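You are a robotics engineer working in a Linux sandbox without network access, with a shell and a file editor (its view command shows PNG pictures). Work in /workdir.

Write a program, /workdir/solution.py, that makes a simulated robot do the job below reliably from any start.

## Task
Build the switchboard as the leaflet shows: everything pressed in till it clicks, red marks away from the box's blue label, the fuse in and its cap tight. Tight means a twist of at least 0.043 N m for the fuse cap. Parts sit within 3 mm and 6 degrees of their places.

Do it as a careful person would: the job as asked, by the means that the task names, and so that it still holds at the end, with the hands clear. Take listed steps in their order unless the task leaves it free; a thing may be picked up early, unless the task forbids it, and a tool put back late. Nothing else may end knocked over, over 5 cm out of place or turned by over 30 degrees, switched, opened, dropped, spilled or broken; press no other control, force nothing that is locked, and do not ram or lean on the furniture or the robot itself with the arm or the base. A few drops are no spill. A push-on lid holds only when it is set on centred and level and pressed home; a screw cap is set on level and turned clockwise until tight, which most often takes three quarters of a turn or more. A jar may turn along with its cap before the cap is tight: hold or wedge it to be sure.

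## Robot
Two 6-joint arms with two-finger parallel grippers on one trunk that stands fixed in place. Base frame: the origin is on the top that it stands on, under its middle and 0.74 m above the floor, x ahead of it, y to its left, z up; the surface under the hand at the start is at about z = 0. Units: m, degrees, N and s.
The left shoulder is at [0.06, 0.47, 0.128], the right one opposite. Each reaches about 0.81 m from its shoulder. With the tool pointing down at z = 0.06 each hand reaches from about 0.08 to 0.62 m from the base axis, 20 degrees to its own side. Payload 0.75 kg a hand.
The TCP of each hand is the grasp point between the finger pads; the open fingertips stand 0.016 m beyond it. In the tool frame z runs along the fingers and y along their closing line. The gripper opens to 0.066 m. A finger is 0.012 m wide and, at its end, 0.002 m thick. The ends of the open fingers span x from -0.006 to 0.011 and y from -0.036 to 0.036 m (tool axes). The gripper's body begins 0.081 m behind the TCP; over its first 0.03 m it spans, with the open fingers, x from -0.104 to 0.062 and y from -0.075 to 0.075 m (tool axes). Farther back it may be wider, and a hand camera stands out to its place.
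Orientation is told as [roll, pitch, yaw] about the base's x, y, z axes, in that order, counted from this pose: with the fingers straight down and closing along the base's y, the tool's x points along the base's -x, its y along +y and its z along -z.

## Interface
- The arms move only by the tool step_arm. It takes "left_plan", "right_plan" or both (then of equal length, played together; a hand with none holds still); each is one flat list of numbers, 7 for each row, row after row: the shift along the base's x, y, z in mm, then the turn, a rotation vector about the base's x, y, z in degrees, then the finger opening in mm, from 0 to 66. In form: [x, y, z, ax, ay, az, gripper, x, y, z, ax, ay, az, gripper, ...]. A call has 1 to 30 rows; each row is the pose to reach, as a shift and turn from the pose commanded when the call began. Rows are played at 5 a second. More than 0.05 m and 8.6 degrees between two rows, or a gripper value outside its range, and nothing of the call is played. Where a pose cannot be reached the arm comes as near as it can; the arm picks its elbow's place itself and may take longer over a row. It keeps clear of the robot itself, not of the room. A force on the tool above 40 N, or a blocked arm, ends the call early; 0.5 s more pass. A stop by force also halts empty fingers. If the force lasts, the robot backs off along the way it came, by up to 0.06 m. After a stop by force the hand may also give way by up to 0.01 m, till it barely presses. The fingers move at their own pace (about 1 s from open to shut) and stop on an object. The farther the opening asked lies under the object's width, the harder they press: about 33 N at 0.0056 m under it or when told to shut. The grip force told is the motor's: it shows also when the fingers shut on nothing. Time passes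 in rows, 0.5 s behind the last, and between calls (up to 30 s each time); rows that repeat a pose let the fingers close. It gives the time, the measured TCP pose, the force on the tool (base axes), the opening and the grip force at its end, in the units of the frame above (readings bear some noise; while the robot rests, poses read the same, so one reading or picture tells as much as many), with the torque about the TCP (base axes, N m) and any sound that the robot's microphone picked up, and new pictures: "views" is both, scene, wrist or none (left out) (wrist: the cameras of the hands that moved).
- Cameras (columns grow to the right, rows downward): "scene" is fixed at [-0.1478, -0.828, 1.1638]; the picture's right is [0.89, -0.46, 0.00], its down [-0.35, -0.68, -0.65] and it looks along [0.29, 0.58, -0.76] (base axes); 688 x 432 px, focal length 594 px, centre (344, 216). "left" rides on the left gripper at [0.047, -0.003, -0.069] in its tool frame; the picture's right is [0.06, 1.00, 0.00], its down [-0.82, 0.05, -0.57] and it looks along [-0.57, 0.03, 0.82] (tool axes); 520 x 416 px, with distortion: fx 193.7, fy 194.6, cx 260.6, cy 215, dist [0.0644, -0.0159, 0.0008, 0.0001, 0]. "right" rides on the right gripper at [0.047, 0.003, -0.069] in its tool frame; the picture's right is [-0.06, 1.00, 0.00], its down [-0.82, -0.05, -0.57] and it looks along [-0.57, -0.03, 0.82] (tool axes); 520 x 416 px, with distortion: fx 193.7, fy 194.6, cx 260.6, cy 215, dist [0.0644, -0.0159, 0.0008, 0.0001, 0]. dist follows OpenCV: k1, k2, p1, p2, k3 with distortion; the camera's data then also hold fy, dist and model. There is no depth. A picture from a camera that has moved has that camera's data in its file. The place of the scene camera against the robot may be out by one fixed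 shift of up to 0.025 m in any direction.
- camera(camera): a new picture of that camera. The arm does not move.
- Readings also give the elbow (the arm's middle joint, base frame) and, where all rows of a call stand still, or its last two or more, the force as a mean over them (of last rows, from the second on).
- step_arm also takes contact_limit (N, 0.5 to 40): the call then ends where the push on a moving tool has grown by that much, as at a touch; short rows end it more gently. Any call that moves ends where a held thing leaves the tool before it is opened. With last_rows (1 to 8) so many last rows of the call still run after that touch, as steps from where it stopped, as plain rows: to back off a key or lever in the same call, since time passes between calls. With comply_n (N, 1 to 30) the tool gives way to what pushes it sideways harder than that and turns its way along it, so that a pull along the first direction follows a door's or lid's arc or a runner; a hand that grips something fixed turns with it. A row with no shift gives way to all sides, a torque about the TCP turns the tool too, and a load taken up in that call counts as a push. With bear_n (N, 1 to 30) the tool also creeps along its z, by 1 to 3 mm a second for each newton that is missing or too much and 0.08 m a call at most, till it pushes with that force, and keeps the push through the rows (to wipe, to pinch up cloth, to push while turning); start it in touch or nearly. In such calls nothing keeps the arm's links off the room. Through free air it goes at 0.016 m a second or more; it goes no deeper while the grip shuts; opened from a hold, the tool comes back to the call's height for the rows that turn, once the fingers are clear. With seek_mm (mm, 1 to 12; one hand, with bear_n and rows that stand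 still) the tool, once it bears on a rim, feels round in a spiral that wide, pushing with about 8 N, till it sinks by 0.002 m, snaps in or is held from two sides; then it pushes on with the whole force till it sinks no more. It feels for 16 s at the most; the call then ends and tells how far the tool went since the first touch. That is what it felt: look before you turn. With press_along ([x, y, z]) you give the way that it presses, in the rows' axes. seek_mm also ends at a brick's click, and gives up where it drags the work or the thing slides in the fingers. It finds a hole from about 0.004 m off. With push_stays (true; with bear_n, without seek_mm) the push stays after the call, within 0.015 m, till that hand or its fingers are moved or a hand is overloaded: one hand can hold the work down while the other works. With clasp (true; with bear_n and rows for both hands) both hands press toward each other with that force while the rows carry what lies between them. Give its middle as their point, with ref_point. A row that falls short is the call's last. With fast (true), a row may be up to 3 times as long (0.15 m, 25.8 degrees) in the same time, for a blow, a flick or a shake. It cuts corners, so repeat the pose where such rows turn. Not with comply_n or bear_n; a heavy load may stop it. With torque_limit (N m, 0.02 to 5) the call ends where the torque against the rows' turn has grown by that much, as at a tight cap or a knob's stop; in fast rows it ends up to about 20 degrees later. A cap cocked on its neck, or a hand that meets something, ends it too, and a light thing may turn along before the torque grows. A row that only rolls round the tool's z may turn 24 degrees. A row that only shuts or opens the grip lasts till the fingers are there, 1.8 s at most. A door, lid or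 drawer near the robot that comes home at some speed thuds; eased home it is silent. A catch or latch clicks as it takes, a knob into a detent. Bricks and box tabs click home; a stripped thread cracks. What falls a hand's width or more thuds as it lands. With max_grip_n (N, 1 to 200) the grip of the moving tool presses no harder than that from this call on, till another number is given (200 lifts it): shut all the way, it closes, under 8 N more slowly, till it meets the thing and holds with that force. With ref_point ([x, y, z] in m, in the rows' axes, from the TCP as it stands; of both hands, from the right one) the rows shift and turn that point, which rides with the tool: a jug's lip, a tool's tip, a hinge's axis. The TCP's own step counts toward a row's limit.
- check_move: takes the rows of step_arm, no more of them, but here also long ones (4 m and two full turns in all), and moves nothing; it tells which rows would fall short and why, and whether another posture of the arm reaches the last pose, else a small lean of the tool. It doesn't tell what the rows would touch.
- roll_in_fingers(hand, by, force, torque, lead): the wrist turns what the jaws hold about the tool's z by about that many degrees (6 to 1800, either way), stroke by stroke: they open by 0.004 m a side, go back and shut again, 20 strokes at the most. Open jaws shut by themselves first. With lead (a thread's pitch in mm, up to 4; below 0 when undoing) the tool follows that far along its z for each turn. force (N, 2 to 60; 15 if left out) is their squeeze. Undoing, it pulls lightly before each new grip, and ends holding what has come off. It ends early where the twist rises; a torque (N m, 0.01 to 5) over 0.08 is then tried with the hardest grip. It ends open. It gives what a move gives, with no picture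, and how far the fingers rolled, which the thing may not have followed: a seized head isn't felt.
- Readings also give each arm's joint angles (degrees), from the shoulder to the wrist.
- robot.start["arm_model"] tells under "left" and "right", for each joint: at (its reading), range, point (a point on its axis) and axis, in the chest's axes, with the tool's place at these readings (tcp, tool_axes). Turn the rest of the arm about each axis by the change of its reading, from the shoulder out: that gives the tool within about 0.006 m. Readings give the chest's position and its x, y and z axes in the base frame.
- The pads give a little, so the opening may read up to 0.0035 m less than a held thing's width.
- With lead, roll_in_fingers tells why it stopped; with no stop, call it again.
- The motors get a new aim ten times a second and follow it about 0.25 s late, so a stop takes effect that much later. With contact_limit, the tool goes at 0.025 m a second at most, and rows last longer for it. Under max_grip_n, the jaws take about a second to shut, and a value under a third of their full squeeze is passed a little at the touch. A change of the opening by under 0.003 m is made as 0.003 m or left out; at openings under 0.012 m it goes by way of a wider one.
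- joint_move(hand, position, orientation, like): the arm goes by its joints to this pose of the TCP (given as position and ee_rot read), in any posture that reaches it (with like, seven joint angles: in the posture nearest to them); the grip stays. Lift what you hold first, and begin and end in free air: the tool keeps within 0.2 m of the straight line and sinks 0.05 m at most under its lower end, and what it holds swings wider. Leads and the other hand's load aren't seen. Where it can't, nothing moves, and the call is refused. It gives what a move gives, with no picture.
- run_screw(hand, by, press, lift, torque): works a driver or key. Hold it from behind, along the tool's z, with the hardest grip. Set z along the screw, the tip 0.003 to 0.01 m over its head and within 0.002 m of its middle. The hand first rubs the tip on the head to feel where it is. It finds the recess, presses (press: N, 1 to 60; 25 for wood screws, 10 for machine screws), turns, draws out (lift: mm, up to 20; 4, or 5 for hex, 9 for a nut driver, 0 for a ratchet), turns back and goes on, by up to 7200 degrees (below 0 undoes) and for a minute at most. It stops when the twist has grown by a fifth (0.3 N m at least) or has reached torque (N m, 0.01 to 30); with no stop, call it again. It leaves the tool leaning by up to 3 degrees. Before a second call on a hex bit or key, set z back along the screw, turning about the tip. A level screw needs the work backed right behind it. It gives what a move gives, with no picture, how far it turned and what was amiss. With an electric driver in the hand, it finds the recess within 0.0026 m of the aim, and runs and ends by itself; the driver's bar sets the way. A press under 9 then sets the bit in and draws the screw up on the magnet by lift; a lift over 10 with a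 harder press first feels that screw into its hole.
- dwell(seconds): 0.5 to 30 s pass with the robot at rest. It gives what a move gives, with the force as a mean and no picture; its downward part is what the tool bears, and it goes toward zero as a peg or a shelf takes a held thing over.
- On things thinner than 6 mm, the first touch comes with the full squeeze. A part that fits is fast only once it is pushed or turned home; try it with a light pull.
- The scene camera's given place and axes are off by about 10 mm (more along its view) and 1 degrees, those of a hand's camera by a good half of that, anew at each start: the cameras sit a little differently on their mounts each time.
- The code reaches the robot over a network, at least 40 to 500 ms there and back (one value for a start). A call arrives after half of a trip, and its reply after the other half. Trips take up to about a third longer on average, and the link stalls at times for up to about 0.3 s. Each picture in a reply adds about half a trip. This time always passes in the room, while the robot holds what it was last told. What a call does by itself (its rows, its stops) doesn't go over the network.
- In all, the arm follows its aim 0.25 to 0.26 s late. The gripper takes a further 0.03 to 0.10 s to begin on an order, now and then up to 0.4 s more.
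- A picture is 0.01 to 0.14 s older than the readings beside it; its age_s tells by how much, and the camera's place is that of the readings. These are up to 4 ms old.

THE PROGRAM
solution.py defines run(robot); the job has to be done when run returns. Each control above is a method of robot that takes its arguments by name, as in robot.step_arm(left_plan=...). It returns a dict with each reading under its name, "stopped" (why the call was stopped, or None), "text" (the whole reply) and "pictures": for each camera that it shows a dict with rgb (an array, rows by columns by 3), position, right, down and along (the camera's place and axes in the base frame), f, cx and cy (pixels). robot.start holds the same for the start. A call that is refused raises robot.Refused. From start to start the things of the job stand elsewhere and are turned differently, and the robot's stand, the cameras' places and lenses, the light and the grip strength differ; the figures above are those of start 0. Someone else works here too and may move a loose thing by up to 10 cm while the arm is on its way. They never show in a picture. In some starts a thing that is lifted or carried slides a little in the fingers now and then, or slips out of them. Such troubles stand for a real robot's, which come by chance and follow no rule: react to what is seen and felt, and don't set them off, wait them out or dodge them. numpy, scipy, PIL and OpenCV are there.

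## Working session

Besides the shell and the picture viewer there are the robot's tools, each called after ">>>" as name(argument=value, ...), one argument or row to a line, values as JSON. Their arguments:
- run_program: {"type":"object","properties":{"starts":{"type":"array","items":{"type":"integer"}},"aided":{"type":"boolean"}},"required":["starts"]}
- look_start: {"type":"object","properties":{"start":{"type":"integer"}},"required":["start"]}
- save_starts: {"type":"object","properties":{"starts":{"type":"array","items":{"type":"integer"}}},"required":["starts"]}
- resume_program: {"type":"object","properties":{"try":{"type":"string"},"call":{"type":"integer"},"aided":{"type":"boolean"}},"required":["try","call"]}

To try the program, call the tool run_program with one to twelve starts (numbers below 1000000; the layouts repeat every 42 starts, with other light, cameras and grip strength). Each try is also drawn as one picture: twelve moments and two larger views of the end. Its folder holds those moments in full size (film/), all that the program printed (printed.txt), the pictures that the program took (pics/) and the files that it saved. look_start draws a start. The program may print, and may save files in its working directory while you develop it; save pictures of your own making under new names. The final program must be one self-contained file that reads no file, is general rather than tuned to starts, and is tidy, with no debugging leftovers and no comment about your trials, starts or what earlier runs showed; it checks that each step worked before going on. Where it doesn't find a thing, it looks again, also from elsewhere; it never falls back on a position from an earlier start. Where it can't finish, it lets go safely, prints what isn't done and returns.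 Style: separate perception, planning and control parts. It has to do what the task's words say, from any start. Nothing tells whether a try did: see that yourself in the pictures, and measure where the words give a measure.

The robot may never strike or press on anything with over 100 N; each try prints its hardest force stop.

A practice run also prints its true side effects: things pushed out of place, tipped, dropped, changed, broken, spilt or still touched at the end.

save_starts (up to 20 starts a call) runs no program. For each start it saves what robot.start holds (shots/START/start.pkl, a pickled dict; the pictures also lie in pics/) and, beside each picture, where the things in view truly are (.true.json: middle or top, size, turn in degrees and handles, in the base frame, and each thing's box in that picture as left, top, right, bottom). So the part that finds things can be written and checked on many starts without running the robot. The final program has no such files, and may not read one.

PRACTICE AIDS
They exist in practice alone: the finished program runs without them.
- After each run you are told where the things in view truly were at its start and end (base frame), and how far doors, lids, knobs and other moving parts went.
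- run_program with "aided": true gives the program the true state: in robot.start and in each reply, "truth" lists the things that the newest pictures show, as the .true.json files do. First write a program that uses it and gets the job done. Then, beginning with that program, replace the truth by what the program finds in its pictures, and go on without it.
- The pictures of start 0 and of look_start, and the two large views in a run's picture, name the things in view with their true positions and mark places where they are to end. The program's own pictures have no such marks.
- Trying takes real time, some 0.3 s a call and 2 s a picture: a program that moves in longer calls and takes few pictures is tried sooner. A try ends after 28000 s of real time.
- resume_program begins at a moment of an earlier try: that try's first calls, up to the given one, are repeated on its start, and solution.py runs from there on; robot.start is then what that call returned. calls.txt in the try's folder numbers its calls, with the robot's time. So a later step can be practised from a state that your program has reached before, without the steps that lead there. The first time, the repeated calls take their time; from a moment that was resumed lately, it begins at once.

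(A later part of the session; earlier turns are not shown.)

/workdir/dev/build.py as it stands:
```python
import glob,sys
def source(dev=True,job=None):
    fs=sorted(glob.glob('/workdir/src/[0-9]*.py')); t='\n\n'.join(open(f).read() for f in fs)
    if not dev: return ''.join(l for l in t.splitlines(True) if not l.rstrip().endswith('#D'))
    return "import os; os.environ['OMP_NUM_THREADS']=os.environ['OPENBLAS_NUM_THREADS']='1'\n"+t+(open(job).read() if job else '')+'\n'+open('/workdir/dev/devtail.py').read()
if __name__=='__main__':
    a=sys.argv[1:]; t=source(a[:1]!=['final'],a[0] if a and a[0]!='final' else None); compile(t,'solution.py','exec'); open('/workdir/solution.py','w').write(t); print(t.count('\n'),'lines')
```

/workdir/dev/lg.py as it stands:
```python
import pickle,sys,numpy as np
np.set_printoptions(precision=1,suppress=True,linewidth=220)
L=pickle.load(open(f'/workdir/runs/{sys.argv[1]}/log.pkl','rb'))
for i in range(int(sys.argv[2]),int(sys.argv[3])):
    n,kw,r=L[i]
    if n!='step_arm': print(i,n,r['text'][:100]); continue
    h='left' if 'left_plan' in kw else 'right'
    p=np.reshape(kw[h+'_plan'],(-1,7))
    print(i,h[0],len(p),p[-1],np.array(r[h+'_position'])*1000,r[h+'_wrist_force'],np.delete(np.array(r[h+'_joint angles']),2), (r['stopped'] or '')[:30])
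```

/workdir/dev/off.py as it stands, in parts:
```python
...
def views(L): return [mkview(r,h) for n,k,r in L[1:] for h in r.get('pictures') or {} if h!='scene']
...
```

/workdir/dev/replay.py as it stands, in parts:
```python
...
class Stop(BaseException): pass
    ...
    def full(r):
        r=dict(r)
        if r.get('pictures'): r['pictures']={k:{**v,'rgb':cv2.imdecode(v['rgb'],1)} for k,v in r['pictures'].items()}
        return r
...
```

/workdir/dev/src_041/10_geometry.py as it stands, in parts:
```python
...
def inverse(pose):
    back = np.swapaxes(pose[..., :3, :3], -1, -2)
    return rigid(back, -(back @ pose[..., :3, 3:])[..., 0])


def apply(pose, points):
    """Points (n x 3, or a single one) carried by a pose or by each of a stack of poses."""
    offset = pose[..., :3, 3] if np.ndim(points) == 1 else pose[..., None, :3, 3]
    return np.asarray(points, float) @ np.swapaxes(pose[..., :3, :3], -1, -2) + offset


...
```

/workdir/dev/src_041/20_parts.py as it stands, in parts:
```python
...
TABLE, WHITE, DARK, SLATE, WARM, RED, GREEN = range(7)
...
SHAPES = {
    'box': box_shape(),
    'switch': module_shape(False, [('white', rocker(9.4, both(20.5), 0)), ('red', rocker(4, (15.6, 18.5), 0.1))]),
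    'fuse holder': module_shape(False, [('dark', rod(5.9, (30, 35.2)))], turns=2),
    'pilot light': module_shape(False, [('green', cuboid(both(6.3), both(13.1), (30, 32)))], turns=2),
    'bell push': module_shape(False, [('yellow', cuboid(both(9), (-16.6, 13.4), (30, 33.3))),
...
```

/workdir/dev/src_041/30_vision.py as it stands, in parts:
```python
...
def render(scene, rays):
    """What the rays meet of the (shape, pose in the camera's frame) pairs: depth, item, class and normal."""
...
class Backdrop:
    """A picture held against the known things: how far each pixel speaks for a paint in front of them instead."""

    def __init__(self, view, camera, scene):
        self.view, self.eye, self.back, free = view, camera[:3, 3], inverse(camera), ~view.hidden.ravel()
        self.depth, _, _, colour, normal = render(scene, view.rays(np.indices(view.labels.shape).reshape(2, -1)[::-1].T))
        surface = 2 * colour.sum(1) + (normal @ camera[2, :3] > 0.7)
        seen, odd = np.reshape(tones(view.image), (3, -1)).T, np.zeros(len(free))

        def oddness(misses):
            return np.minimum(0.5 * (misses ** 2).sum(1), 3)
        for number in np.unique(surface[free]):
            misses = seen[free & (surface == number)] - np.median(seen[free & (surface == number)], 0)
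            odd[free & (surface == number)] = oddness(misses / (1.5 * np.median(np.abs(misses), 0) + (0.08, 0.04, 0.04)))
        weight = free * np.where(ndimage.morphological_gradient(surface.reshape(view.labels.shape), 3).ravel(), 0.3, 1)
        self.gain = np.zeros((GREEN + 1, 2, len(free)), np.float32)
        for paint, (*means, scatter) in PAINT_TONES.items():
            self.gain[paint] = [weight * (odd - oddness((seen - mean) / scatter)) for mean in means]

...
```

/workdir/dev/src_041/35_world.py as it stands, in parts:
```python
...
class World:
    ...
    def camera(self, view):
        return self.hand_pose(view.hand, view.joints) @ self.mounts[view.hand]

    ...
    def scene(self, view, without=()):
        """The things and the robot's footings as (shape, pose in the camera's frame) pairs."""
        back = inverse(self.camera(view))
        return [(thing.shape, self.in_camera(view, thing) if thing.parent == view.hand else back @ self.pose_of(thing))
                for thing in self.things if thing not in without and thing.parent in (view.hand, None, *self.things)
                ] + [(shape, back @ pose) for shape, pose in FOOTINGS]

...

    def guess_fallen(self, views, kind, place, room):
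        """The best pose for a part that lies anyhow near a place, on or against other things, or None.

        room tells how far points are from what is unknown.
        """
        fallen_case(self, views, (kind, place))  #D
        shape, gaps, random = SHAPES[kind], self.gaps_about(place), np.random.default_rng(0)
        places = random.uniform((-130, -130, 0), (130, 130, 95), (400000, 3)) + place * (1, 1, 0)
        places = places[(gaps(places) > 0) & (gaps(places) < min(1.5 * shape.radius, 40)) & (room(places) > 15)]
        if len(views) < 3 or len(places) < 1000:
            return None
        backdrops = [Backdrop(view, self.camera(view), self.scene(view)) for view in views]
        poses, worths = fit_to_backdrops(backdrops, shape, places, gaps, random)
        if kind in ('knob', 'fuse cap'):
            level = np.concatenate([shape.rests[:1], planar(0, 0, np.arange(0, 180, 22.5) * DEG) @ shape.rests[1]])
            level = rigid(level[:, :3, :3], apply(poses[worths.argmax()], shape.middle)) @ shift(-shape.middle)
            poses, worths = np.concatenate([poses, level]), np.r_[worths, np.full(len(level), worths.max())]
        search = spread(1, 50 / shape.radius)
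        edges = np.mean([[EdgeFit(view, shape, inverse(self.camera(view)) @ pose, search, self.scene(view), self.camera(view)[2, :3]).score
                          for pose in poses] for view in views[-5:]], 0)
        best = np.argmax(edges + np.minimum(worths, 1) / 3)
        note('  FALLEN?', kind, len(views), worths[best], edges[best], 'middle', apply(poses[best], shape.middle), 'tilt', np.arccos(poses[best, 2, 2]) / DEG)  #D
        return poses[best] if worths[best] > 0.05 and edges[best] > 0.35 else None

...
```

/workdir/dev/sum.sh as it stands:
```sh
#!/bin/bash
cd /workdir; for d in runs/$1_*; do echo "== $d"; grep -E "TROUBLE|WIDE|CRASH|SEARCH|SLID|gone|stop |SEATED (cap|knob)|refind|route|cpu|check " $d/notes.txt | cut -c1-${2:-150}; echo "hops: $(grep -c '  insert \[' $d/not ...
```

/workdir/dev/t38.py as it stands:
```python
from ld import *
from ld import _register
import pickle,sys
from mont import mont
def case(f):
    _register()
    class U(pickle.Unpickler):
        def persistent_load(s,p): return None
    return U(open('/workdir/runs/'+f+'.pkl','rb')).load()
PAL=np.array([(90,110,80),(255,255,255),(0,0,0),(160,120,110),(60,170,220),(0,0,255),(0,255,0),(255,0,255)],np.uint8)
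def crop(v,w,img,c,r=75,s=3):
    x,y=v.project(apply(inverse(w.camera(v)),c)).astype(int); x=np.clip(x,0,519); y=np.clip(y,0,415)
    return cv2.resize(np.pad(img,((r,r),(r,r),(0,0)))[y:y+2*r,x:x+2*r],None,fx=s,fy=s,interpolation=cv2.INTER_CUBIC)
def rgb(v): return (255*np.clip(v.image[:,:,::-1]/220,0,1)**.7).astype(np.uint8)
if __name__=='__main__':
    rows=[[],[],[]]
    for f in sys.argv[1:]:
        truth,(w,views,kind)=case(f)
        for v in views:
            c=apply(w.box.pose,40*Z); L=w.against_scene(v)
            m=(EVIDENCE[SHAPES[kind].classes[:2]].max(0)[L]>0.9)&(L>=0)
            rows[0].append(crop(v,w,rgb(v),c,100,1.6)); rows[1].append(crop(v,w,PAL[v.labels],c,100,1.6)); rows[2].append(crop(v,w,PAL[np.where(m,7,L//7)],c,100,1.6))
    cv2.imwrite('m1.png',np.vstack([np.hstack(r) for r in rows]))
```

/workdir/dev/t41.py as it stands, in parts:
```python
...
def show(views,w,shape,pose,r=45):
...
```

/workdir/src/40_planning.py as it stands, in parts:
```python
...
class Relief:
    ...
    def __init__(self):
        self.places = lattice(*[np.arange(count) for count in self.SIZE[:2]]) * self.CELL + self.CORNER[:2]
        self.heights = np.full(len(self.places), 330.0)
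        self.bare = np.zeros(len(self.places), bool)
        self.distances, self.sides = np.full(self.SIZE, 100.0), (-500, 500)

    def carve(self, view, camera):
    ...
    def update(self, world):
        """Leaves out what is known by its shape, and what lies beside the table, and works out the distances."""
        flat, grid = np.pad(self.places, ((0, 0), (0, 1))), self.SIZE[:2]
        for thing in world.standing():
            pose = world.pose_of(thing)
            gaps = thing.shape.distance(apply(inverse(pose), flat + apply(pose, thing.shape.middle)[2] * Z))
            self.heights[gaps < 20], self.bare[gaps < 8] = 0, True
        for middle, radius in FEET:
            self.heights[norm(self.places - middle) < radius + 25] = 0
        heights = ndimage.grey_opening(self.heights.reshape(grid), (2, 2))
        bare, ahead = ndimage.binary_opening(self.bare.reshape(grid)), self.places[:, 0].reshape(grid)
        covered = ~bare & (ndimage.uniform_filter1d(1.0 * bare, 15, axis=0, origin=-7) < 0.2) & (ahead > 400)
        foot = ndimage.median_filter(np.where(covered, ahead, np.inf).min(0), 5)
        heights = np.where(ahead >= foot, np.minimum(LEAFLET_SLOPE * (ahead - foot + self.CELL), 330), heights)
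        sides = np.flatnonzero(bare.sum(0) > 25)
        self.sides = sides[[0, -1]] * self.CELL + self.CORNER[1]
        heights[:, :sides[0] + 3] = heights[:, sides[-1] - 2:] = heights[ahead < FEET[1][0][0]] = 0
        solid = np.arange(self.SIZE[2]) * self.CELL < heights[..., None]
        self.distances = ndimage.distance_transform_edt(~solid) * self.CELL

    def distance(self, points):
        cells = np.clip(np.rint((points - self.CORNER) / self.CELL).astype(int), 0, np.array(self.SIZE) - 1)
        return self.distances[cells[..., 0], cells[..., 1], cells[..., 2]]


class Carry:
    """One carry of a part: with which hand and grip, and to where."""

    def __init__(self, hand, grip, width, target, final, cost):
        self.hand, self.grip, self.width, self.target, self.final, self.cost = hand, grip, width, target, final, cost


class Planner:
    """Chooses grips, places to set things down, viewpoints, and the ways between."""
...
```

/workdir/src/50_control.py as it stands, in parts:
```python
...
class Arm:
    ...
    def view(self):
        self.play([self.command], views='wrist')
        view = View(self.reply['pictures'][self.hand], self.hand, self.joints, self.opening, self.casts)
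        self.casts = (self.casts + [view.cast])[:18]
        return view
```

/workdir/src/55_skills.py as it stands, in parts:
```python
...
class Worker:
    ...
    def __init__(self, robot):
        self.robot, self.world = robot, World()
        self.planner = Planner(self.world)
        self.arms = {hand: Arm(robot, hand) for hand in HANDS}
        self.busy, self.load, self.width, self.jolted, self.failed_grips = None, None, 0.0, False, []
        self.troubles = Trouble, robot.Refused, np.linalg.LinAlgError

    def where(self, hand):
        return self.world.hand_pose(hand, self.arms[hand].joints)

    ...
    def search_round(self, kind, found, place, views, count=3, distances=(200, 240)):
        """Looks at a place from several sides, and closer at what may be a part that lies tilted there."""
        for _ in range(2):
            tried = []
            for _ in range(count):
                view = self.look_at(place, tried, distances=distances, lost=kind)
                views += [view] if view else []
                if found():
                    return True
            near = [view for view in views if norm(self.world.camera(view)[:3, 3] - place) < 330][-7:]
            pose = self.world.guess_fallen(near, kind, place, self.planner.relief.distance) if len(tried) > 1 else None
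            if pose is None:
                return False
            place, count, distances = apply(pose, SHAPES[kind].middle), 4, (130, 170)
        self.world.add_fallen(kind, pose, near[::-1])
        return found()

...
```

View /workdir/m1.png

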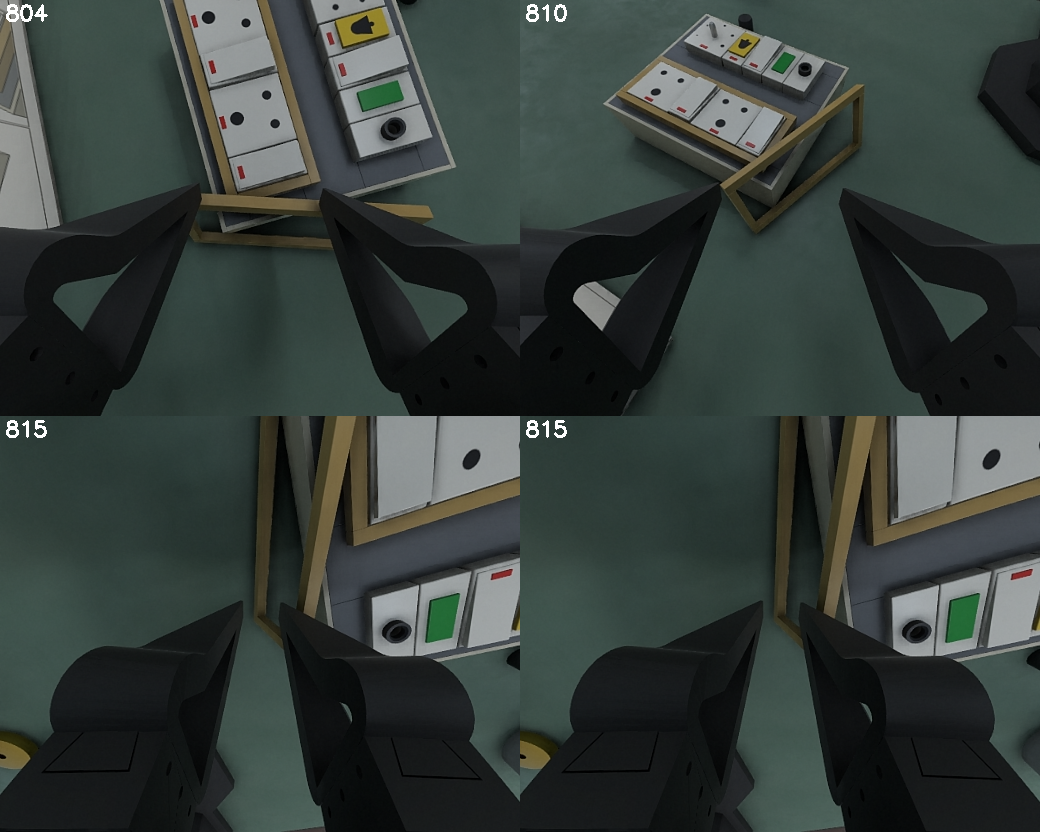

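```bash
cd /workdir; cat src/00_head.py; grep -n "TIP\b\|TIP_REAR\|EDGE_REAR" src/10_geometry.py src/30_vision.py | head; grep -h "SEATED.* False" runs/04*/notes.txt runs/03[5-9]*/notes.txt | cut -c1-150; ls runs/*/fallen_*.pkl | wc -l;  grep -H "FALLEN?" runs/04[0-4]*/notes.txt | sed 's#runs/##; s#/notes.txt##' | cut -c1-130
```

```text
"""Builds the switchboard of the leaflet with two soft arms and their hand cameras.

Lengths are in mm and angles in radians, except at the robot's interface. Poses are 4 x 4 matrices.
"""
import contextlib
import functools
import itertools

import cv2
import numpy as np
from scipy import ndimage
from scipy.optimize import least_squares
from scipy.spatial import ConvexHull
from scipy.spatial.transform import Rotation

DEG = np.pi / 180
X, Y, Z = np.eye(3)


class Trouble(Exception):
    """A step didn't work out."""


class Missing(Trouble):
    """A part was sought everywhere in vain."""
src/10_geometry.py:97:TIP_FRONT, TIP_REAR = np.array([7.685, 0.254, 16.06]), np.array([-2.148, -0.157, 14.87])
src/10_geometry.py:98:EDGE_FRONT, EDGE_REAR = np.array([0.183, 0.485, -1]), np.array([-0.374, 0.105, -1])
src/10_geometry.py:99:TIP = np.array([2.8, 0, 15.5])
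src/30_vision.py:75:                        + [TIP_REAR + EDGE_REAR * back for back in (0, 25, 50, 65)]) + self.opening / 2 * Y
src/30_vision.py:241:    for first, last, count in ((TIP_FRONT + 32 * EDGE_FRONT, TIP_FRONT, 24), (TIP_FRONT, TIP_REAR, 6),
src/30_vision.py:242:                               (TIP_REAR, TIP_REAR + 45 * EDGE_REAR, 30)):
[1175 p256]   SEATED frame 1 frame False [-0.26  0.02  0.41 -0.12  0.28 -0.04]
292
040_start277:[793 p173]   FALLEN? frame 3 0.00 0.25 middle [ 215.43 -586.05   33.09] tilt 26.12
041_start246:[735 p164]   FALLEN? frame 3 -0.44 0.90 middle [ 45.7  -37.13   6.8 ] tilt 4.69
041_start246:[747 p167]   FALLEN? frame 6 0.01 0.03 middle [ 516.35 -138.59   59.98] tilt 50.89
042_start311:[682 p154]   FALLEN? frame 3 1.91 0.98 middle [272.31   2.73  50.48] tilt 9.04
042_start311:[696 p158]   FALLEN? frame 7 1.91 0.95 middle [270.27   4.04  51.72] tilt 10.01
043_start315:[713 p154]   FALLEN? frame 3 0.00 0.02 middle [311.04 170.04  30.45] tilt 13.59
044_start329:[561 p132]   FALLEN? bell push 3 0.66 0.45 middle [ 583.65 -278.77   22.93] tilt 115.04
044_start329:[574 p136]   FALLEN? bell push 6 0.82 0.29 middle [ 589.05 -285.28   20.27] tilt 117.06
044_start329:[582 p139]   FALLEN? bell push 7 0.23 0.66 middle [ 427.82 -189.35   55.06] tilt 28.87
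044_start329:[595 p143]   FALLEN? bell push 7 0.40 0.25 middle [ 581.04 -225.89   18.07] tilt 99.49
044_start329:[712 p180]   FALLEN? bell push 4 0.22 0.24 middle [362.99 389.62  19.05] tilt 60.52
044_start329:[726 p183]   FALLEN? bell push 7 0.06 0.21 middle [ 431.15 -189.88   59.05] tilt 50.25
044_start329:[734 p186]   FALLEN? bell push 7 0.09 0.39 middle [ 430.45 -182.21   57.92] tilt 56.31
044_start329:[747 p190]   FALLEN? bell push 7 0.31 0.85 middle [ 429.31 -182.51   57.51] tilt 43.86
044_start329:[1224 p268]   FALLEN? fuse 3 2.85 0.51 middle [ 565.63 -219.16   16.74] tilt 59.44
044_start329:[1239 p272]   FALLEN? fuse 6 2.38 0.22 middle [ 575.65 -208.1     9.97] tilt 72.79
044_start329:[1247 p275]   FALLEN? fuse 7 0.70 0.25 middle [569.67 -39.44   8.49] tilt 66.54
044_start329:[1356 p312]   FALLEN? fuse 5 0.00 0.00 middle [135.07 459.69  77.78] tilt 90.94
044_start329:[1370 p315]   FALLEN? fuse 7 0.38 0.26 middle [587.91 -63.22   7.58] tilt 112.21
044_start329:[1382 p318]   FALLEN? fuse 7 0.53 0.07 middle [ 581.83 -168.92    4.28] tilt 95.88
044_start329:[1392 p321]   FALLEN? fuse 7 0.00 0.15 middle [368.79 374.32  16.3 ] tilt 0.25
044_start329:[1404 p324]   FALLEN? fuse 7 0.00 0.29 middle [ 449.93 -198.43   53.6 ] tilt 100.60
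044_start329:[1413 p327]   FALLEN? fuse 7 0.00 0.08 middle [ 388.61 -160.97   65.58] tilt 41.65
044_start329:[1430 p330]   FALLEN? fuse 3 0.00 0.03 middle [ 15.6  -33.81  56.22] tilt 104.09
044_start329:[1440 p333]   FALLEN? fuse 7 0.03 0.18 middle [401.24 -48.86  32.76] tilt 27.24
044_start329:[1509 p362]   FALLEN? fuse 3 1.59 0.23 middle [ 584.02 -300.78   12.37] tilt 120.29
044_start329:[1517 p365]   FALLEN? fuse 5 1.36 0.28 middle [ 571.52 -156.46    5.24] tilt 80.05
044_start329:[1648 p402]   FALLEN? fuse 5 0.00 0.21 middle [253.72 537.36  18.89] tilt 13.61
044_start329:[1655 p405]   FALLEN? fuse 7 0.00 0.20 middle [348.96 398.49  16.25] tilt 36.06
044_start329:[1669 p408]   FALLEN? fuse 7 0.41 0.20 middle [582.24  18.09   8.29] tilt 67.27
044_start329:[1679 p411]   FALLEN? fuse 7 0.65 0.12 middle [ 583.26 -162.5     4.29] tilt 91.81
044_start329:[1697 p414]   FALLEN? fuse 5 0.41 0.35 middle [ -81.03 -174.38   15.24] tilt 38.22
044_start329:[1721 p417]   FALLEN? fuse 3 1.60 0.26 middle [ 584.72 -301.13   11.15] tilt 119.16
044_start329:[1729 p420]   FALLEN? fuse 5 1.38 0.35 middle [ 570.81 -154.44    5.62] tilt 102.48
044_start329:[1855 p457]   FALLEN? fuse 5 0.00 0.13 middle [256.2  541.81  16.38] tilt 30.77
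044_start329:[1866 p460]   FALLEN? fuse 7 0.53 0.09 middle [ 684.58 -305.38    9.51] tilt 119.50
044_start329:[1883 p463]   FALLEN? fuse 5 0.24 0.32 middle [ -80.47 -190.3    14.65] tilt 39.83
044_start329:[1892 p466]   FALLEN? fuse 7 0.00 0.26 middle [374.56 375.98  17.2 ] tilt 16.96
044_start329:[1906 p469]   FALLEN? fuse 7 0.31 0.17 middle [ 570.92 -162.89    5.48] tilt 100.61
044_start329:[1914 p472]   FALLEN? fuse 7 0.14 0.24 middle [ 481.49 -195.3    61.57] tilt 34.82
044_start329:[1929 p475]   FALLEN? fuse 7 0.00 0.02 middle [-102.89 -456.4    10.67] tilt 112.97
044_start329:[1943 p478]   FALLEN? fuse 7 0.12 0.19 middle [ 454.38 -202.56   51.33] tilt 93.37
044_start329:[2013 p507]   FALLEN? fuse 3 1.68 0.44 middle [ 562.91 -267.96    8.03] tilt 79.58
044_start329:[2025 p511]   FALLEN? fuse 7 2.21 0.28 middle [ 566.47 -282.49    3.36] tilt 96.30
044_start329:[2034 p514]   FALLEN? fuse 7 2.08 0.31 middle [ 566.25 -258.61    4.76] tilt 94.78
044_start329:[2156 p551]   FALLEN? fuse 5 0.00 0.00 middle [131.47 462.94  66.84] tilt 92.03
044_start329:[2175 p554]   FALLEN? fuse 6 0.24 0.37 middle [ -80.38 -185.67   14.55] tilt 40.36
044_start329:[2191 p558]   FALLEN? fuse 7 0.01 0.13 middle [-229.73  -73.61   19.49] tilt 12.51
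044_start329:[2200 p561]   FALLEN? fuse 7 0.00 0.19 middle [370.53 374.68  16.66] tilt 7.85
044_start329:[2214 p564]   FALLEN? fuse 7 0.39 0.18 middle [579.22  25.26  11.69] tilt 59.07
044_start329:[2231 p567]   FALLEN? fuse 7 0.00 0.03 middle [-100.73 -440.93    6.25] tilt 104.86
044_start329:[2245 p570]   FALLEN? fuse 7 -0.00 0.14 middle [ -69.73 -433.     14.67] tilt 41.31
044_start329:[2257 p573]   FALLEN? fuse 7 0.57 0.07 middle [ 580.15 -164.36    5.51] tilt 101.73
044_start329:[2271 p576]   FALLEN? fuse 7 -0.05 0.07 middle [  37.24 -360.95   15.84] tilt 44.53
044_start329:[2343 p605]   FALLEN? fuse 3 3.30 0.43 middle [ 564.01 -215.68   10.57] tilt 110.25
044_start329:[2355 p609]   FALLEN? fuse 6 2.08 0.26 middle [ 575.45 -204.64    6.02] tilt 73.13
044_start329:[2363 p612]   FALLEN? fuse 7 2.07 0.17 middle [ 580.38 -186.71   12.26] tilt 62.08
044_start329:[2490 p649]   FALLEN? fuse 5 0.00 0.32 middle [348.06 389.75  18.71] tilt 7.14
044_start329:[2509 p652]   FALLEN? fuse 7 0.01 0.10 middle [ 18.53 -35.59  55.26] tilt 58.80
044_start329:[2520 p655]   FALLEN? fuse 7 -0.00 0.05 middle [-38.33 -92.53  11.65] tilt 120.05
044_start329:[2530 p658]   FALLEN? fuse 7 0.00 0.15 middle [347.44 403.78  16.44] tilt 21.19
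044_start329:[2549 p661]   FALLEN? fuse 7 -0.00 0.15 middle [  57.63 -399.95   78.04] tilt 60.25
044_start329:[2562 p664]   FALLEN? fuse 7 0.70 0.08 middle [ 577.01 -174.84    6.11] tilt 79.48
044_start329:[2578 p667]   FALLEN? fuse 7 -0.00 0.05 middle [ -79.82 -442.38    5.4 ] tilt 99.98
044_start329:[2588 p670]   FALLEN? fuse 7 0.00 0.30 middle [370.95 372.69  17.14] tilt 12.05
044_start329:[2657 p699]   FALLEN? fuse 3 2.09 0.59 middle [ 563.64 -225.12   11.7 ] tilt 75.39
044_start329:[2669 p703]   FALLEN? fuse 6 2.29 0.21 middle [ 574.78 -201.31    9.6 ] tilt 66.17
044_start329:[2677 p706]   FALLEN? fuse 7 2.04 0.34 middle [ 569.42 -285.55    5.18] tilt 99.30
044_start329:[2802 p743]   FALLEN? fuse 6 0.00 0.11 middle [252.06 529.44  19.09] tilt 1.66
044_start329:[2821 p746]   FALLEN? fuse 7 0.20 0.29 middle [ -81.74 -181.98   12.64] tilt 41.78
044_start329:[2830 p749]   FALLEN? fuse 7 -0.07 0.17 middle [  71.06 -362.89   11.53] tilt 48.95
044_start329:[2847 p752]   FALLEN? fuse 7 -0.00 0.14 middle [  65.5  -404.8    72.57] tilt 60.12
044_start329:[2856 p755]   FALLEN? fuse 7 0.00 0.26 middle [355.72 400.91  11.85] tilt 127.54
044_start329:[2870 p758]   FALLEN? fuse 7 1.02 0.08 middle [ 578.06 -169.17    8.4 ] tilt 69.02
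044_start329:[2887 p761]   FALLEN? fuse 7 0.00 0.14 middle [ -53.96 -434.78   12.19] tilt 43.72
044_start329:[2897 p764]   FALLEN? fuse 7 0.00 0.20 middle [369.77 373.78  16.22] tilt 1.76
044_start331:[490 p110]   FALLEN? pilot light 3 0.47 0.80 middle [187.65 338.27  19.58] tilt 165.93
044_start332:[709 p155]   FALLEN? frame 3 1.98 1.00 middle [460.55 -26.17  53.54] tilt 8.86
044_start332:[727 p159]   FALLEN? frame 7 1.88 1.00 middle [460.3  -27.25  52.81] tilt 9.52
044_start334:[800 p182]   FALLEN? frame 3 1.10 0.39 middle [317.79 226.47  38.92] tilt 67.16
044_start337:[665 p141]   FALLEN? bell push 3 1.04 0.91 middle [121.68 159.52  16.8 ] tilt 3.32
044_start337:[789 p163]   FALLEN? frame 3 0.01 0.04 middle [-54.12  72.69  45.66] tilt 31.70
044_start337:[801 p166]   FALLEN? frame 6 0.01 0.13 middle [ 419.15 -122.73   33.61] tilt 22.40
044_start338:[671 p149]   FALLEN? frame 3 0.38 0.20 middle [385.5  396.17  41.21] tilt 32.08
044_start338:[688 p152]   FALLEN? frame 3 0.04 0.19 middle [ 334.7  -218.99   37.83] tilt 33.33
```

```bash
cd /workdir; cat dev/ld.py | head -50; ls runs/044_start329/cp_*; cat > dev/t60.py <<'E'
from t41 import *
import ld
rows=[]
for f in sys.argv[1:]:
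    j=case(f)
    j=j[1] if isinstance(j,tuple) else j
    r=j.planner.relief; g=r.SIZE[:2]
    bare=r.bare.reshape(g); d=r.distance(np.c_[r.places,np.full(len(r.places),8)]).reshape(g)
    img=np.zeros(g+(3,),np.uint8); img[bare]=(0,140,0); img[...,2]=np.where(d<=15,200,0)
    img[int((565+240)/8)]|=np.uint8([255,0,0])
    rows.append(cv2.resize(img[::-1,::-1],None,fx=3,fy=3,interpolation=cv2.INTER_NEAREST))
rows+=[rows[0]*0]*(len(rows)%2)
cv2.imwrite('m1.png',np.vstack([np.hstack(rows[i:i+2]) for i in range(0,len(rows),2)]))
E
python dev/t60.py 044_start329/cp_14 044_start329/cp_2 044_start330/cp_2 044_start331/cp_2
```

```text
"""load(cp): a checkpoint with the present sources."""
import os; os.environ['OMP_NUM_THREADS']=os.environ['OPENBLAS_NUM_THREADS']='1'
import build
exec(build.source())
def note(*a): print(*[f'{x:.2f}' if isinstance(x,(float,np.floating)) else x for x in a])
def load(cp): return restore(f'/workdir/runs/{cp}.pkl',None)
runs/044_start329/cp_10.pkl
runs/044_start329/cp_11.pkl
runs/044_start329/cp_12.pkl
runs/044_start329/cp_13.pkl
runs/044_start329/cp_14.pkl
runs/044_start329/cp_2.pkl
runs/044_start329/cp_3.pkl
runs/044_start329/cp_4.pkl
runs/044_start329/cp_5.pkl
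runs/044_start329/cp_6.pkl
runs/044_start329/cp_7.pkl
runs/044_start329/cp_8.pkl
runs/044_start329/cp_9.pkl
```

View /workdir/m1.png

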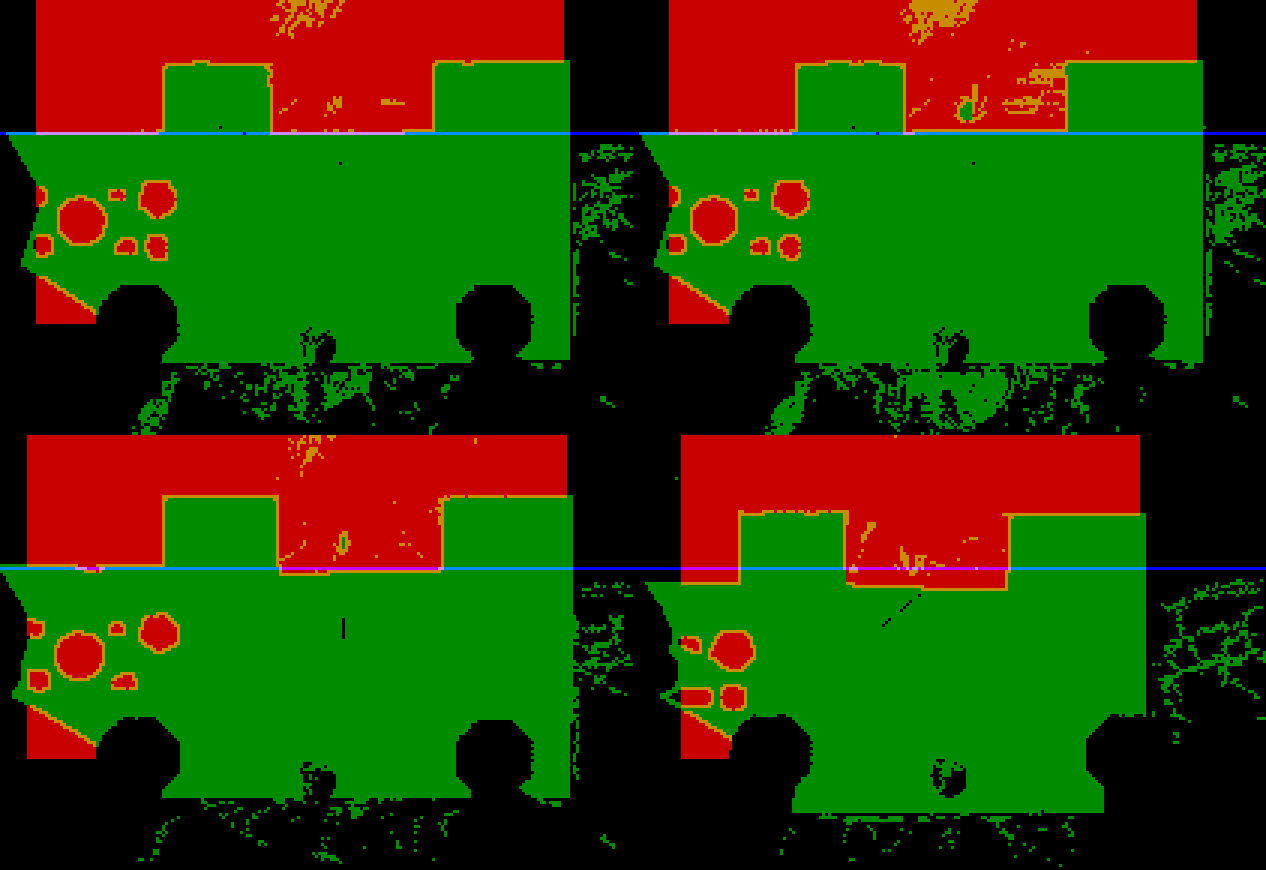

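```bash
cd /workdir; dev/n 044_start329 1200 1228 200;  python dev/lg.py 044_start329 1206 1219; dev/n 044_start329 540 565 200
```

```text
[1200 p261]   insert [0. 0. 0.] [-0.25 -0.11  1.19 -0.02  0.15 -0.15]
[1200 p261]   inserted [-0.25 -0.11  1.19 -0.02  0.15 -0.15]
[1201 p261]    bear 10 [ 3.5  2.2 12.8] [-0.5  -0.04  0.2 ]
[1202 p261]     heard heard: snap
[1202 p261]    bear 15 [ 2.7  3.1 12. ] [-0.21  0.16 -0.81]
[1206 p262]   SEATED knob knob True [-0.14  0.13 -1.07 -0.1  -0.25  0.03]
[1206 p262] CHECKPOINT 2 call 1206
[1206 p262]   plan fuse 6.00 [('r', 0, 0, 0.0), ('r', 1, 0, 0.0)] 2 2
[1209 p263]   take fuse 16 True [ 0.28 -0.61  0.1   0.18  0.35  0.06]
[1211 p264]   take fuse 0 True [ 0.44 -0.58  0.18  0.25  0.47  0.12]
[1213 p264]   grip [0.39 0.64 0.36] opening 4.60 6
[1215 p265]   held [0.39 0.   0.36 0.   0.   0.  ]
[1215 p265]   plan fuse 0.00 [('r', 1, 0, 0.0)] 1 1
[1216 p265]     heard heard: thud | stopped in row 6 (right hand): the held thing left the tool; the commanded pose is now the measured one
[1216 p265] stop right heard: thud | stopped in row 6 (right hand): the held thing left the tool; the commanded pose is now the measured one
[1216 p265] TROUBLE the fuse slipped out of the fingers
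[1216 p265]   SEARCH fuse [ 445.43 -371.15    0.  ] [[260.0, 415.0, 10.0], [563.0, -88.0, 13.0], [564.0, -199.0, 16.0], [360.0, 384.0, 11.0], [604.0, -261.0, 22.0], [339.0, -74.0, 12.0], [275.0, -29.0
[1224 p268]   FALLEN? fuse 3 2.85 0.51 middle [ 565.63 -219.16   16.74] tilt 59.44
1206 r 1 [ 0.   0.   0.   0.   0.   0.  32.8] [ 467.9 -185.5   97.4] [-1.2, -0.4, -0.5] [ 33.9  29.9  71.8   2.5  77.6 -68.4] 
1207 r 30 [ -17.3 -218.3   -2.    -0.2    4.8 -115.3   20. ] [ 450.6 -403.6  107.2] [0.0, -0.7, 1.2] [ 8.9 10.7 99.8  1.6 69.2 21.7] 
1208 r 4 [  1.5  -1.  -14.8   0.   -1.   -0.3  20. ] [ 448.9 -404.4   84.6] [-3.0, -0.8, -1.5] [  8.9  12.1 102.5   1.5  65.3  21.8] 
1209 r 1 [ 0.  0.  0.  0.  0.  0. 20.] [ 449.1 -404.4   84.8] [-2.4, -0.8, -1.1] [  8.9  12.1 102.4   1.5  65.3  21.9] 
1210 r 6 [  1.8   0.4 -23.9  -0.3   0.1  -0.1  20. ] [ 451.1 -403.7   61.3] [0.5, 0.0, -0.3] [  9.1  14.5 103.9   1.1  61.6  22.3] 
1211 r 1 [ 0.  0.  0.  0.  0.  0. 20.] [ 451.3 -403.6   61.4] [0.1, -0.9, 0.5] [  9.1  14.5 103.9   1.2  61.5  22.3] 
1212 r 5 [  0.4   0.2 -16.1  -0.1   0.1   0.   20. ] [ 451.7 -404.4   44.8] [0.6, 0.5, 0.1] [  9.1  16.  105.2   0.9  58.6  22.4] 
1213 r 2 [0. 0. 0. 0. 0. 0. 0.] [ 451.9 -404.3   44.9] [0.2, -1.3, -1.7] [  9.1  16.  105.2   0.9  58.6  22.3] 
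1214 r 7 [-0.2 -0.5 40.3 -0.1 -0.1  0.1  0. ] [ 452.7 -404.4   85.5] [-0.2, 0.5, 0.2] [  9.1  12.6 101.5   0.9  65.7  22.4] 
1215 r 1 [0. 0. 0. 0. 0. 0. 0.] [ 452.7 -404.4   85.5] [0.1, 0.3, -0.2] [  9.1  12.6 101.5   0.9  65.7  22.4] 
1216 r 27 [-85.1 241.1  30.3   2.3   2.8 -94.7   0. ] [ 450.6 -369.3  150. ] [-0.6, 0.5, -0.2] [14.1  9.8 92.5  0.7 77.6 41. ] stopped in row 6 (right hand):
1217 r 10 [ 10.8  -8.   -0.   25.1  31.  -14.3  66. ] [ 462.9 -378.   146.3] [2.9, 0.4, 0.5] [ -0.3  28.9  73.2  29.3 105.7  43.7] 
1218 r 1 [ 0.  0.  0.  0.  0.  0. 66.] [ 462.8 -377.9  146.3] [3.6, -0.6, 0.8] [ -0.3  28.9  73.2  29.3 105.7  43.7] 
[543 p127]   take bell push 16 True [ 0.09 -0.    0.04 -0.04  0.03  0.2 ]
[545 p128]   take bell push 0 True [ 0.09  0.01  0.05 -0.05  0.13  0.26]
[547 p128]   grip [-0.2   0.26  0.4 ] opening 43.90 45.00
[549 p129]   held [-0.22 -0.15  0.97 -0.27  0.67 -0.2 ]
[549 p129]   plan bell push 1.10 [('r', 1, 8, 0.4)] 1 1
[551 p129] stop right stopped in row 23 (right hand): the held thing left the tool; the commanded pose is now the measured one
[551 p129] TROUBLE the bell push slipped out of the fingers
[551 p129]   SEARCH bell push [ 431.76 -183.08    0.  ] [[562.0, -89.0, 12.0], [564.0, -175.0, 17.0], [262.0, 411.0, 10.0], [302.0, 59.0, 14.0], [568.0, 115.0, 12.0], [319.0, -156.0, 12.0], [-46.0, -2
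[561 p132]   FALLEN? bell push 3 0.66 0.45 middle [ 583.65 -278.77   22.93] tilt 115.04
```

```bash
cd /workdir; rm -rf dev/src_044; cp -r src dev/src_044; dev/e <<'E'
sub(L,"""        self.distances, self.sides = np.full(self.SIZE, 100.0), (-500, 500)
""","""        self.distances, self.sides, self.open = np.full(self.SIZE, 100.0), (-500, 500), np.ones(self.SIZE[:2], bool)
""")
sub(L,"""        solid = np.arange(self.SIZE[2]) * self.CELL < heights[..., None]
        self.distances = ndimage.distance_transform_edt(~solid) * self.CELL

    def distance(self, points):
        cells = np.clip(np.rint((points - self.CORNER) / self.CELL).astype(int), 0, np.array(self.SIZE) - 1)
        return self.distances[cells[..., 0], cells[..., 1], cells[..., 2]]
""","""        solid = np.arange(self.SIZE[2]) * self.CELL < heights[..., None]
        self.distances = ndimage.distance_transform_edt(~solid) * self.CELL
        table = ndimage.binary_opening(bare & (ahead < foot), iterations=2)
        self.open = ndimage.binary_erosion(ndimage.binary_closing(table, iterations=4), iterations=2)

    def cells(self, points):
        cells = np.clip(np.rint((points - self.CORNER) / self.CELL).astype(int), 0, np.array(self.SIZE) - 1)
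        return cells[..., 0], cells[..., 1], cells[..., 2]

    def distance(self, points):
        return self.distances[self.cells(points)]

    def over_table(self, points):
        \"\"\"Whether points are over the table's open part, where nothing but the job's things has been.\"\"\"
        return self.open[self.cells(points)[:2]]
""")
sub(V,"""    def __init__(self, view, camera, scene):
        self.view, self.eye, self.back, free = view, camera[:3, 3], inverse(camera), ~view.hidden.ravel()
        self.depth, _, _, colour, normal = render(scene, view.rays(np.indices(view.labels.shape).reshape(2, -1)[::-1].T))
""","""    def __init__(self, view, camera, scene, over_table):
        self.view, self.eye, self.back = view, camera[:3, 3], inverse(camera)
        rays = view.rays(np.indices(view.labels.shape).reshape(2, -1)[::-1].T)
        self.depth, _, _, colour, normal = render(scene, rays)
        ground = apply(camera, rays * self.eye[2] / np.maximum(-rays @ camera[2, :3], 0.05)[:, None])
        free = ~view.hidden.ravel() & (np.isfinite(self.depth) | over_table(ground))
""")
sub(W,"""    def guess_fallen(self, views, kind, place, room):
        \"\"\"The best pose for a part that lies anyhow near a place, on or against other things, or None.

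        room tells how far points are from what is unknown.
        \"\"\"
""","""    def guess_fallen(self, views, kind, place, over_table):
        \"\"\"The best pose for a part that lies anyhow near a place, on or against other things, or None.\"\"\"
""")
sub(W,"& (room(places) > 15)]","& over_table(places)]")
sub(W,"Backdrop(view, self.camera(view), self.scene(view))","Backdrop(view, self.camera(view), self.scene(view), over_table)")
sub(S,"self.planner.relief.distance) if len(tried)","self.planner.relief.over_table) if len(tried)")
E
cat > dev/t53.py <<'E'
from t41 import *
ld.fallen_case=lambda *a:0
rows=[]
run=sys.argv[1]
import glob
cp=sorted(glob.glob(f'/workdir/runs/{run}/cp_*.pkl'),key=lambda f:int(f.split('_')[-1][:-4]))[0]
j=case(cp[14:-4]); j=j[1] if isinstance(j,tuple) else j
r=j.planner.relief; r.update(j.world)
for n in sys.argv[2:]:
    truth,(w,views,(kind,place))=case(run+'/fallen_'+n)
    pose=w.guess_fallen(views,kind,place,r.over_table)
    if pose is not None: rows.append(show(views[-4:],w,SHAPES[kind],pose,40))
cv2.imwrite('m1.png',np.vstack(rows))
E
ls runs/044_start329/fallen* | head -12;  python dev/t53.py 044_start329 1224 1509 2013 561
```

```text
runs/044_start329/fallen_1224.pkl
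runs/044_start329/fallen_1239.pkl
runs/044_start329/fallen_1247.pkl
runs/044_start329/fallen_1356.pkl
runs/044_start329/fallen_1370.pkl
runs/044_start329/fallen_1382.pkl
runs/044_start329/fallen_1392.pkl
runs/044_start329/fallen_1404.pkl
runs/044_start329/fallen_1413.pkl
runs/044_start329/fallen_1430.pkl
runs/044_start329/fallen_1440.pkl
runs/044_start329/fallen_1509.pkl
  FALLEN? fuse 3 1.03 0.29 middle [ 571.52 -291.46    2.83] tilt 88.60
  FALLEN? fuse 3 0.57 0.22 middle [ 571.69 -296.4     4.98] tilt 83.16
  FALLEN? fuse 3 1.09 0.30 middle [ 562.17 -290.8     6.9 ] tilt 72.71
  FALLEN? bell push 3 0.57 0.26 middle [ 585.14 -288.8    25.09] tilt 98.06Traceback (most recent call last):
  File "/workdir/dev/t53.py", line 13, in <module>
    cv2.imwrite('m1.png',np.vstack(rows))
                         ~~~~~~~~~^^^^^^
    return _nx.concatenate(arrs, 0, dtype=dtype, casting=casting)
           ~~~~~~~~~~~~~~~^^^^^^^^^^^^^^^^^^^^^^^^^^^^^^^^^^^^^^^
ValueError: need at least one array to concatenate
```

View /workdir/m1.png

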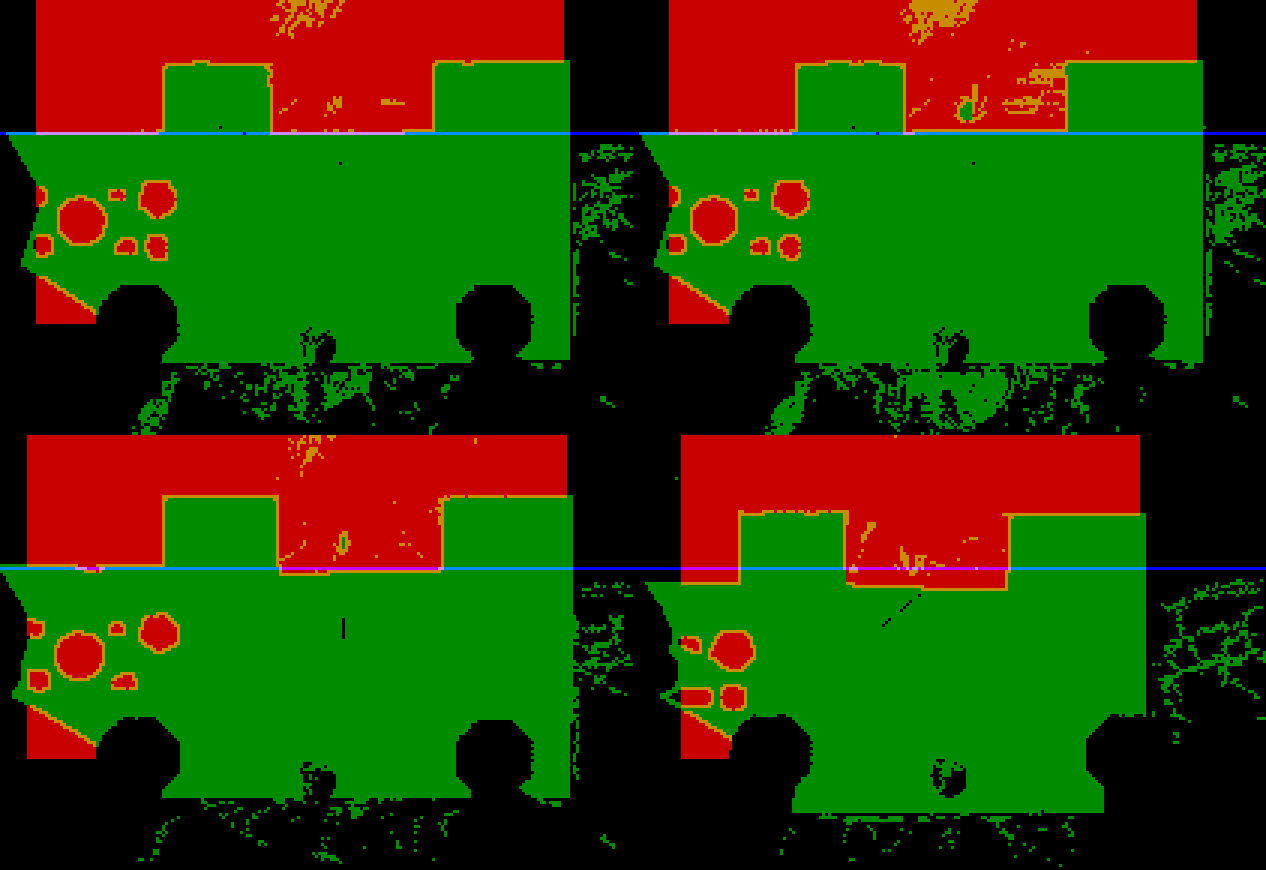

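```bash
cd /workdir; cat > dev/t61.py <<'E'
from t41 import *
ld.fallen_case=lambda *a:0
run=sys.argv[1]
import glob
cp=sorted(glob.glob(f'/workdir/runs/{run}/cp_*.pkl'),key=lambda f:int(f.split('_')[-1][:-4]))[0]
j=case(cp[14:-4]); j=j[1] if isinstance(j,tuple) else j
r=j.planner.relief; r.update(j.world)
truth,(w,views,(kind,place))=case(run+'/fallen_'+sys.argv[2])
a,b=[],[]
for v in views[-3:]:
    bd=Backdrop(v,w.camera(v),w.scene(v),r.over_table)
    a.append(rgb(v)); g=bd.gain[WHITE,1].reshape(v.labels.shape)
    b.append(np.dstack([(g==0)*120,g.clip(0)*80,(-g).clip(0)*60]).astype(np.uint8))
cv2.imwrite('m1.png',np.vstack([np.hstack(a),np.hstack(b)]))
E
python dev/t61.py 044_start329 1224
```

```text
(no output)
```

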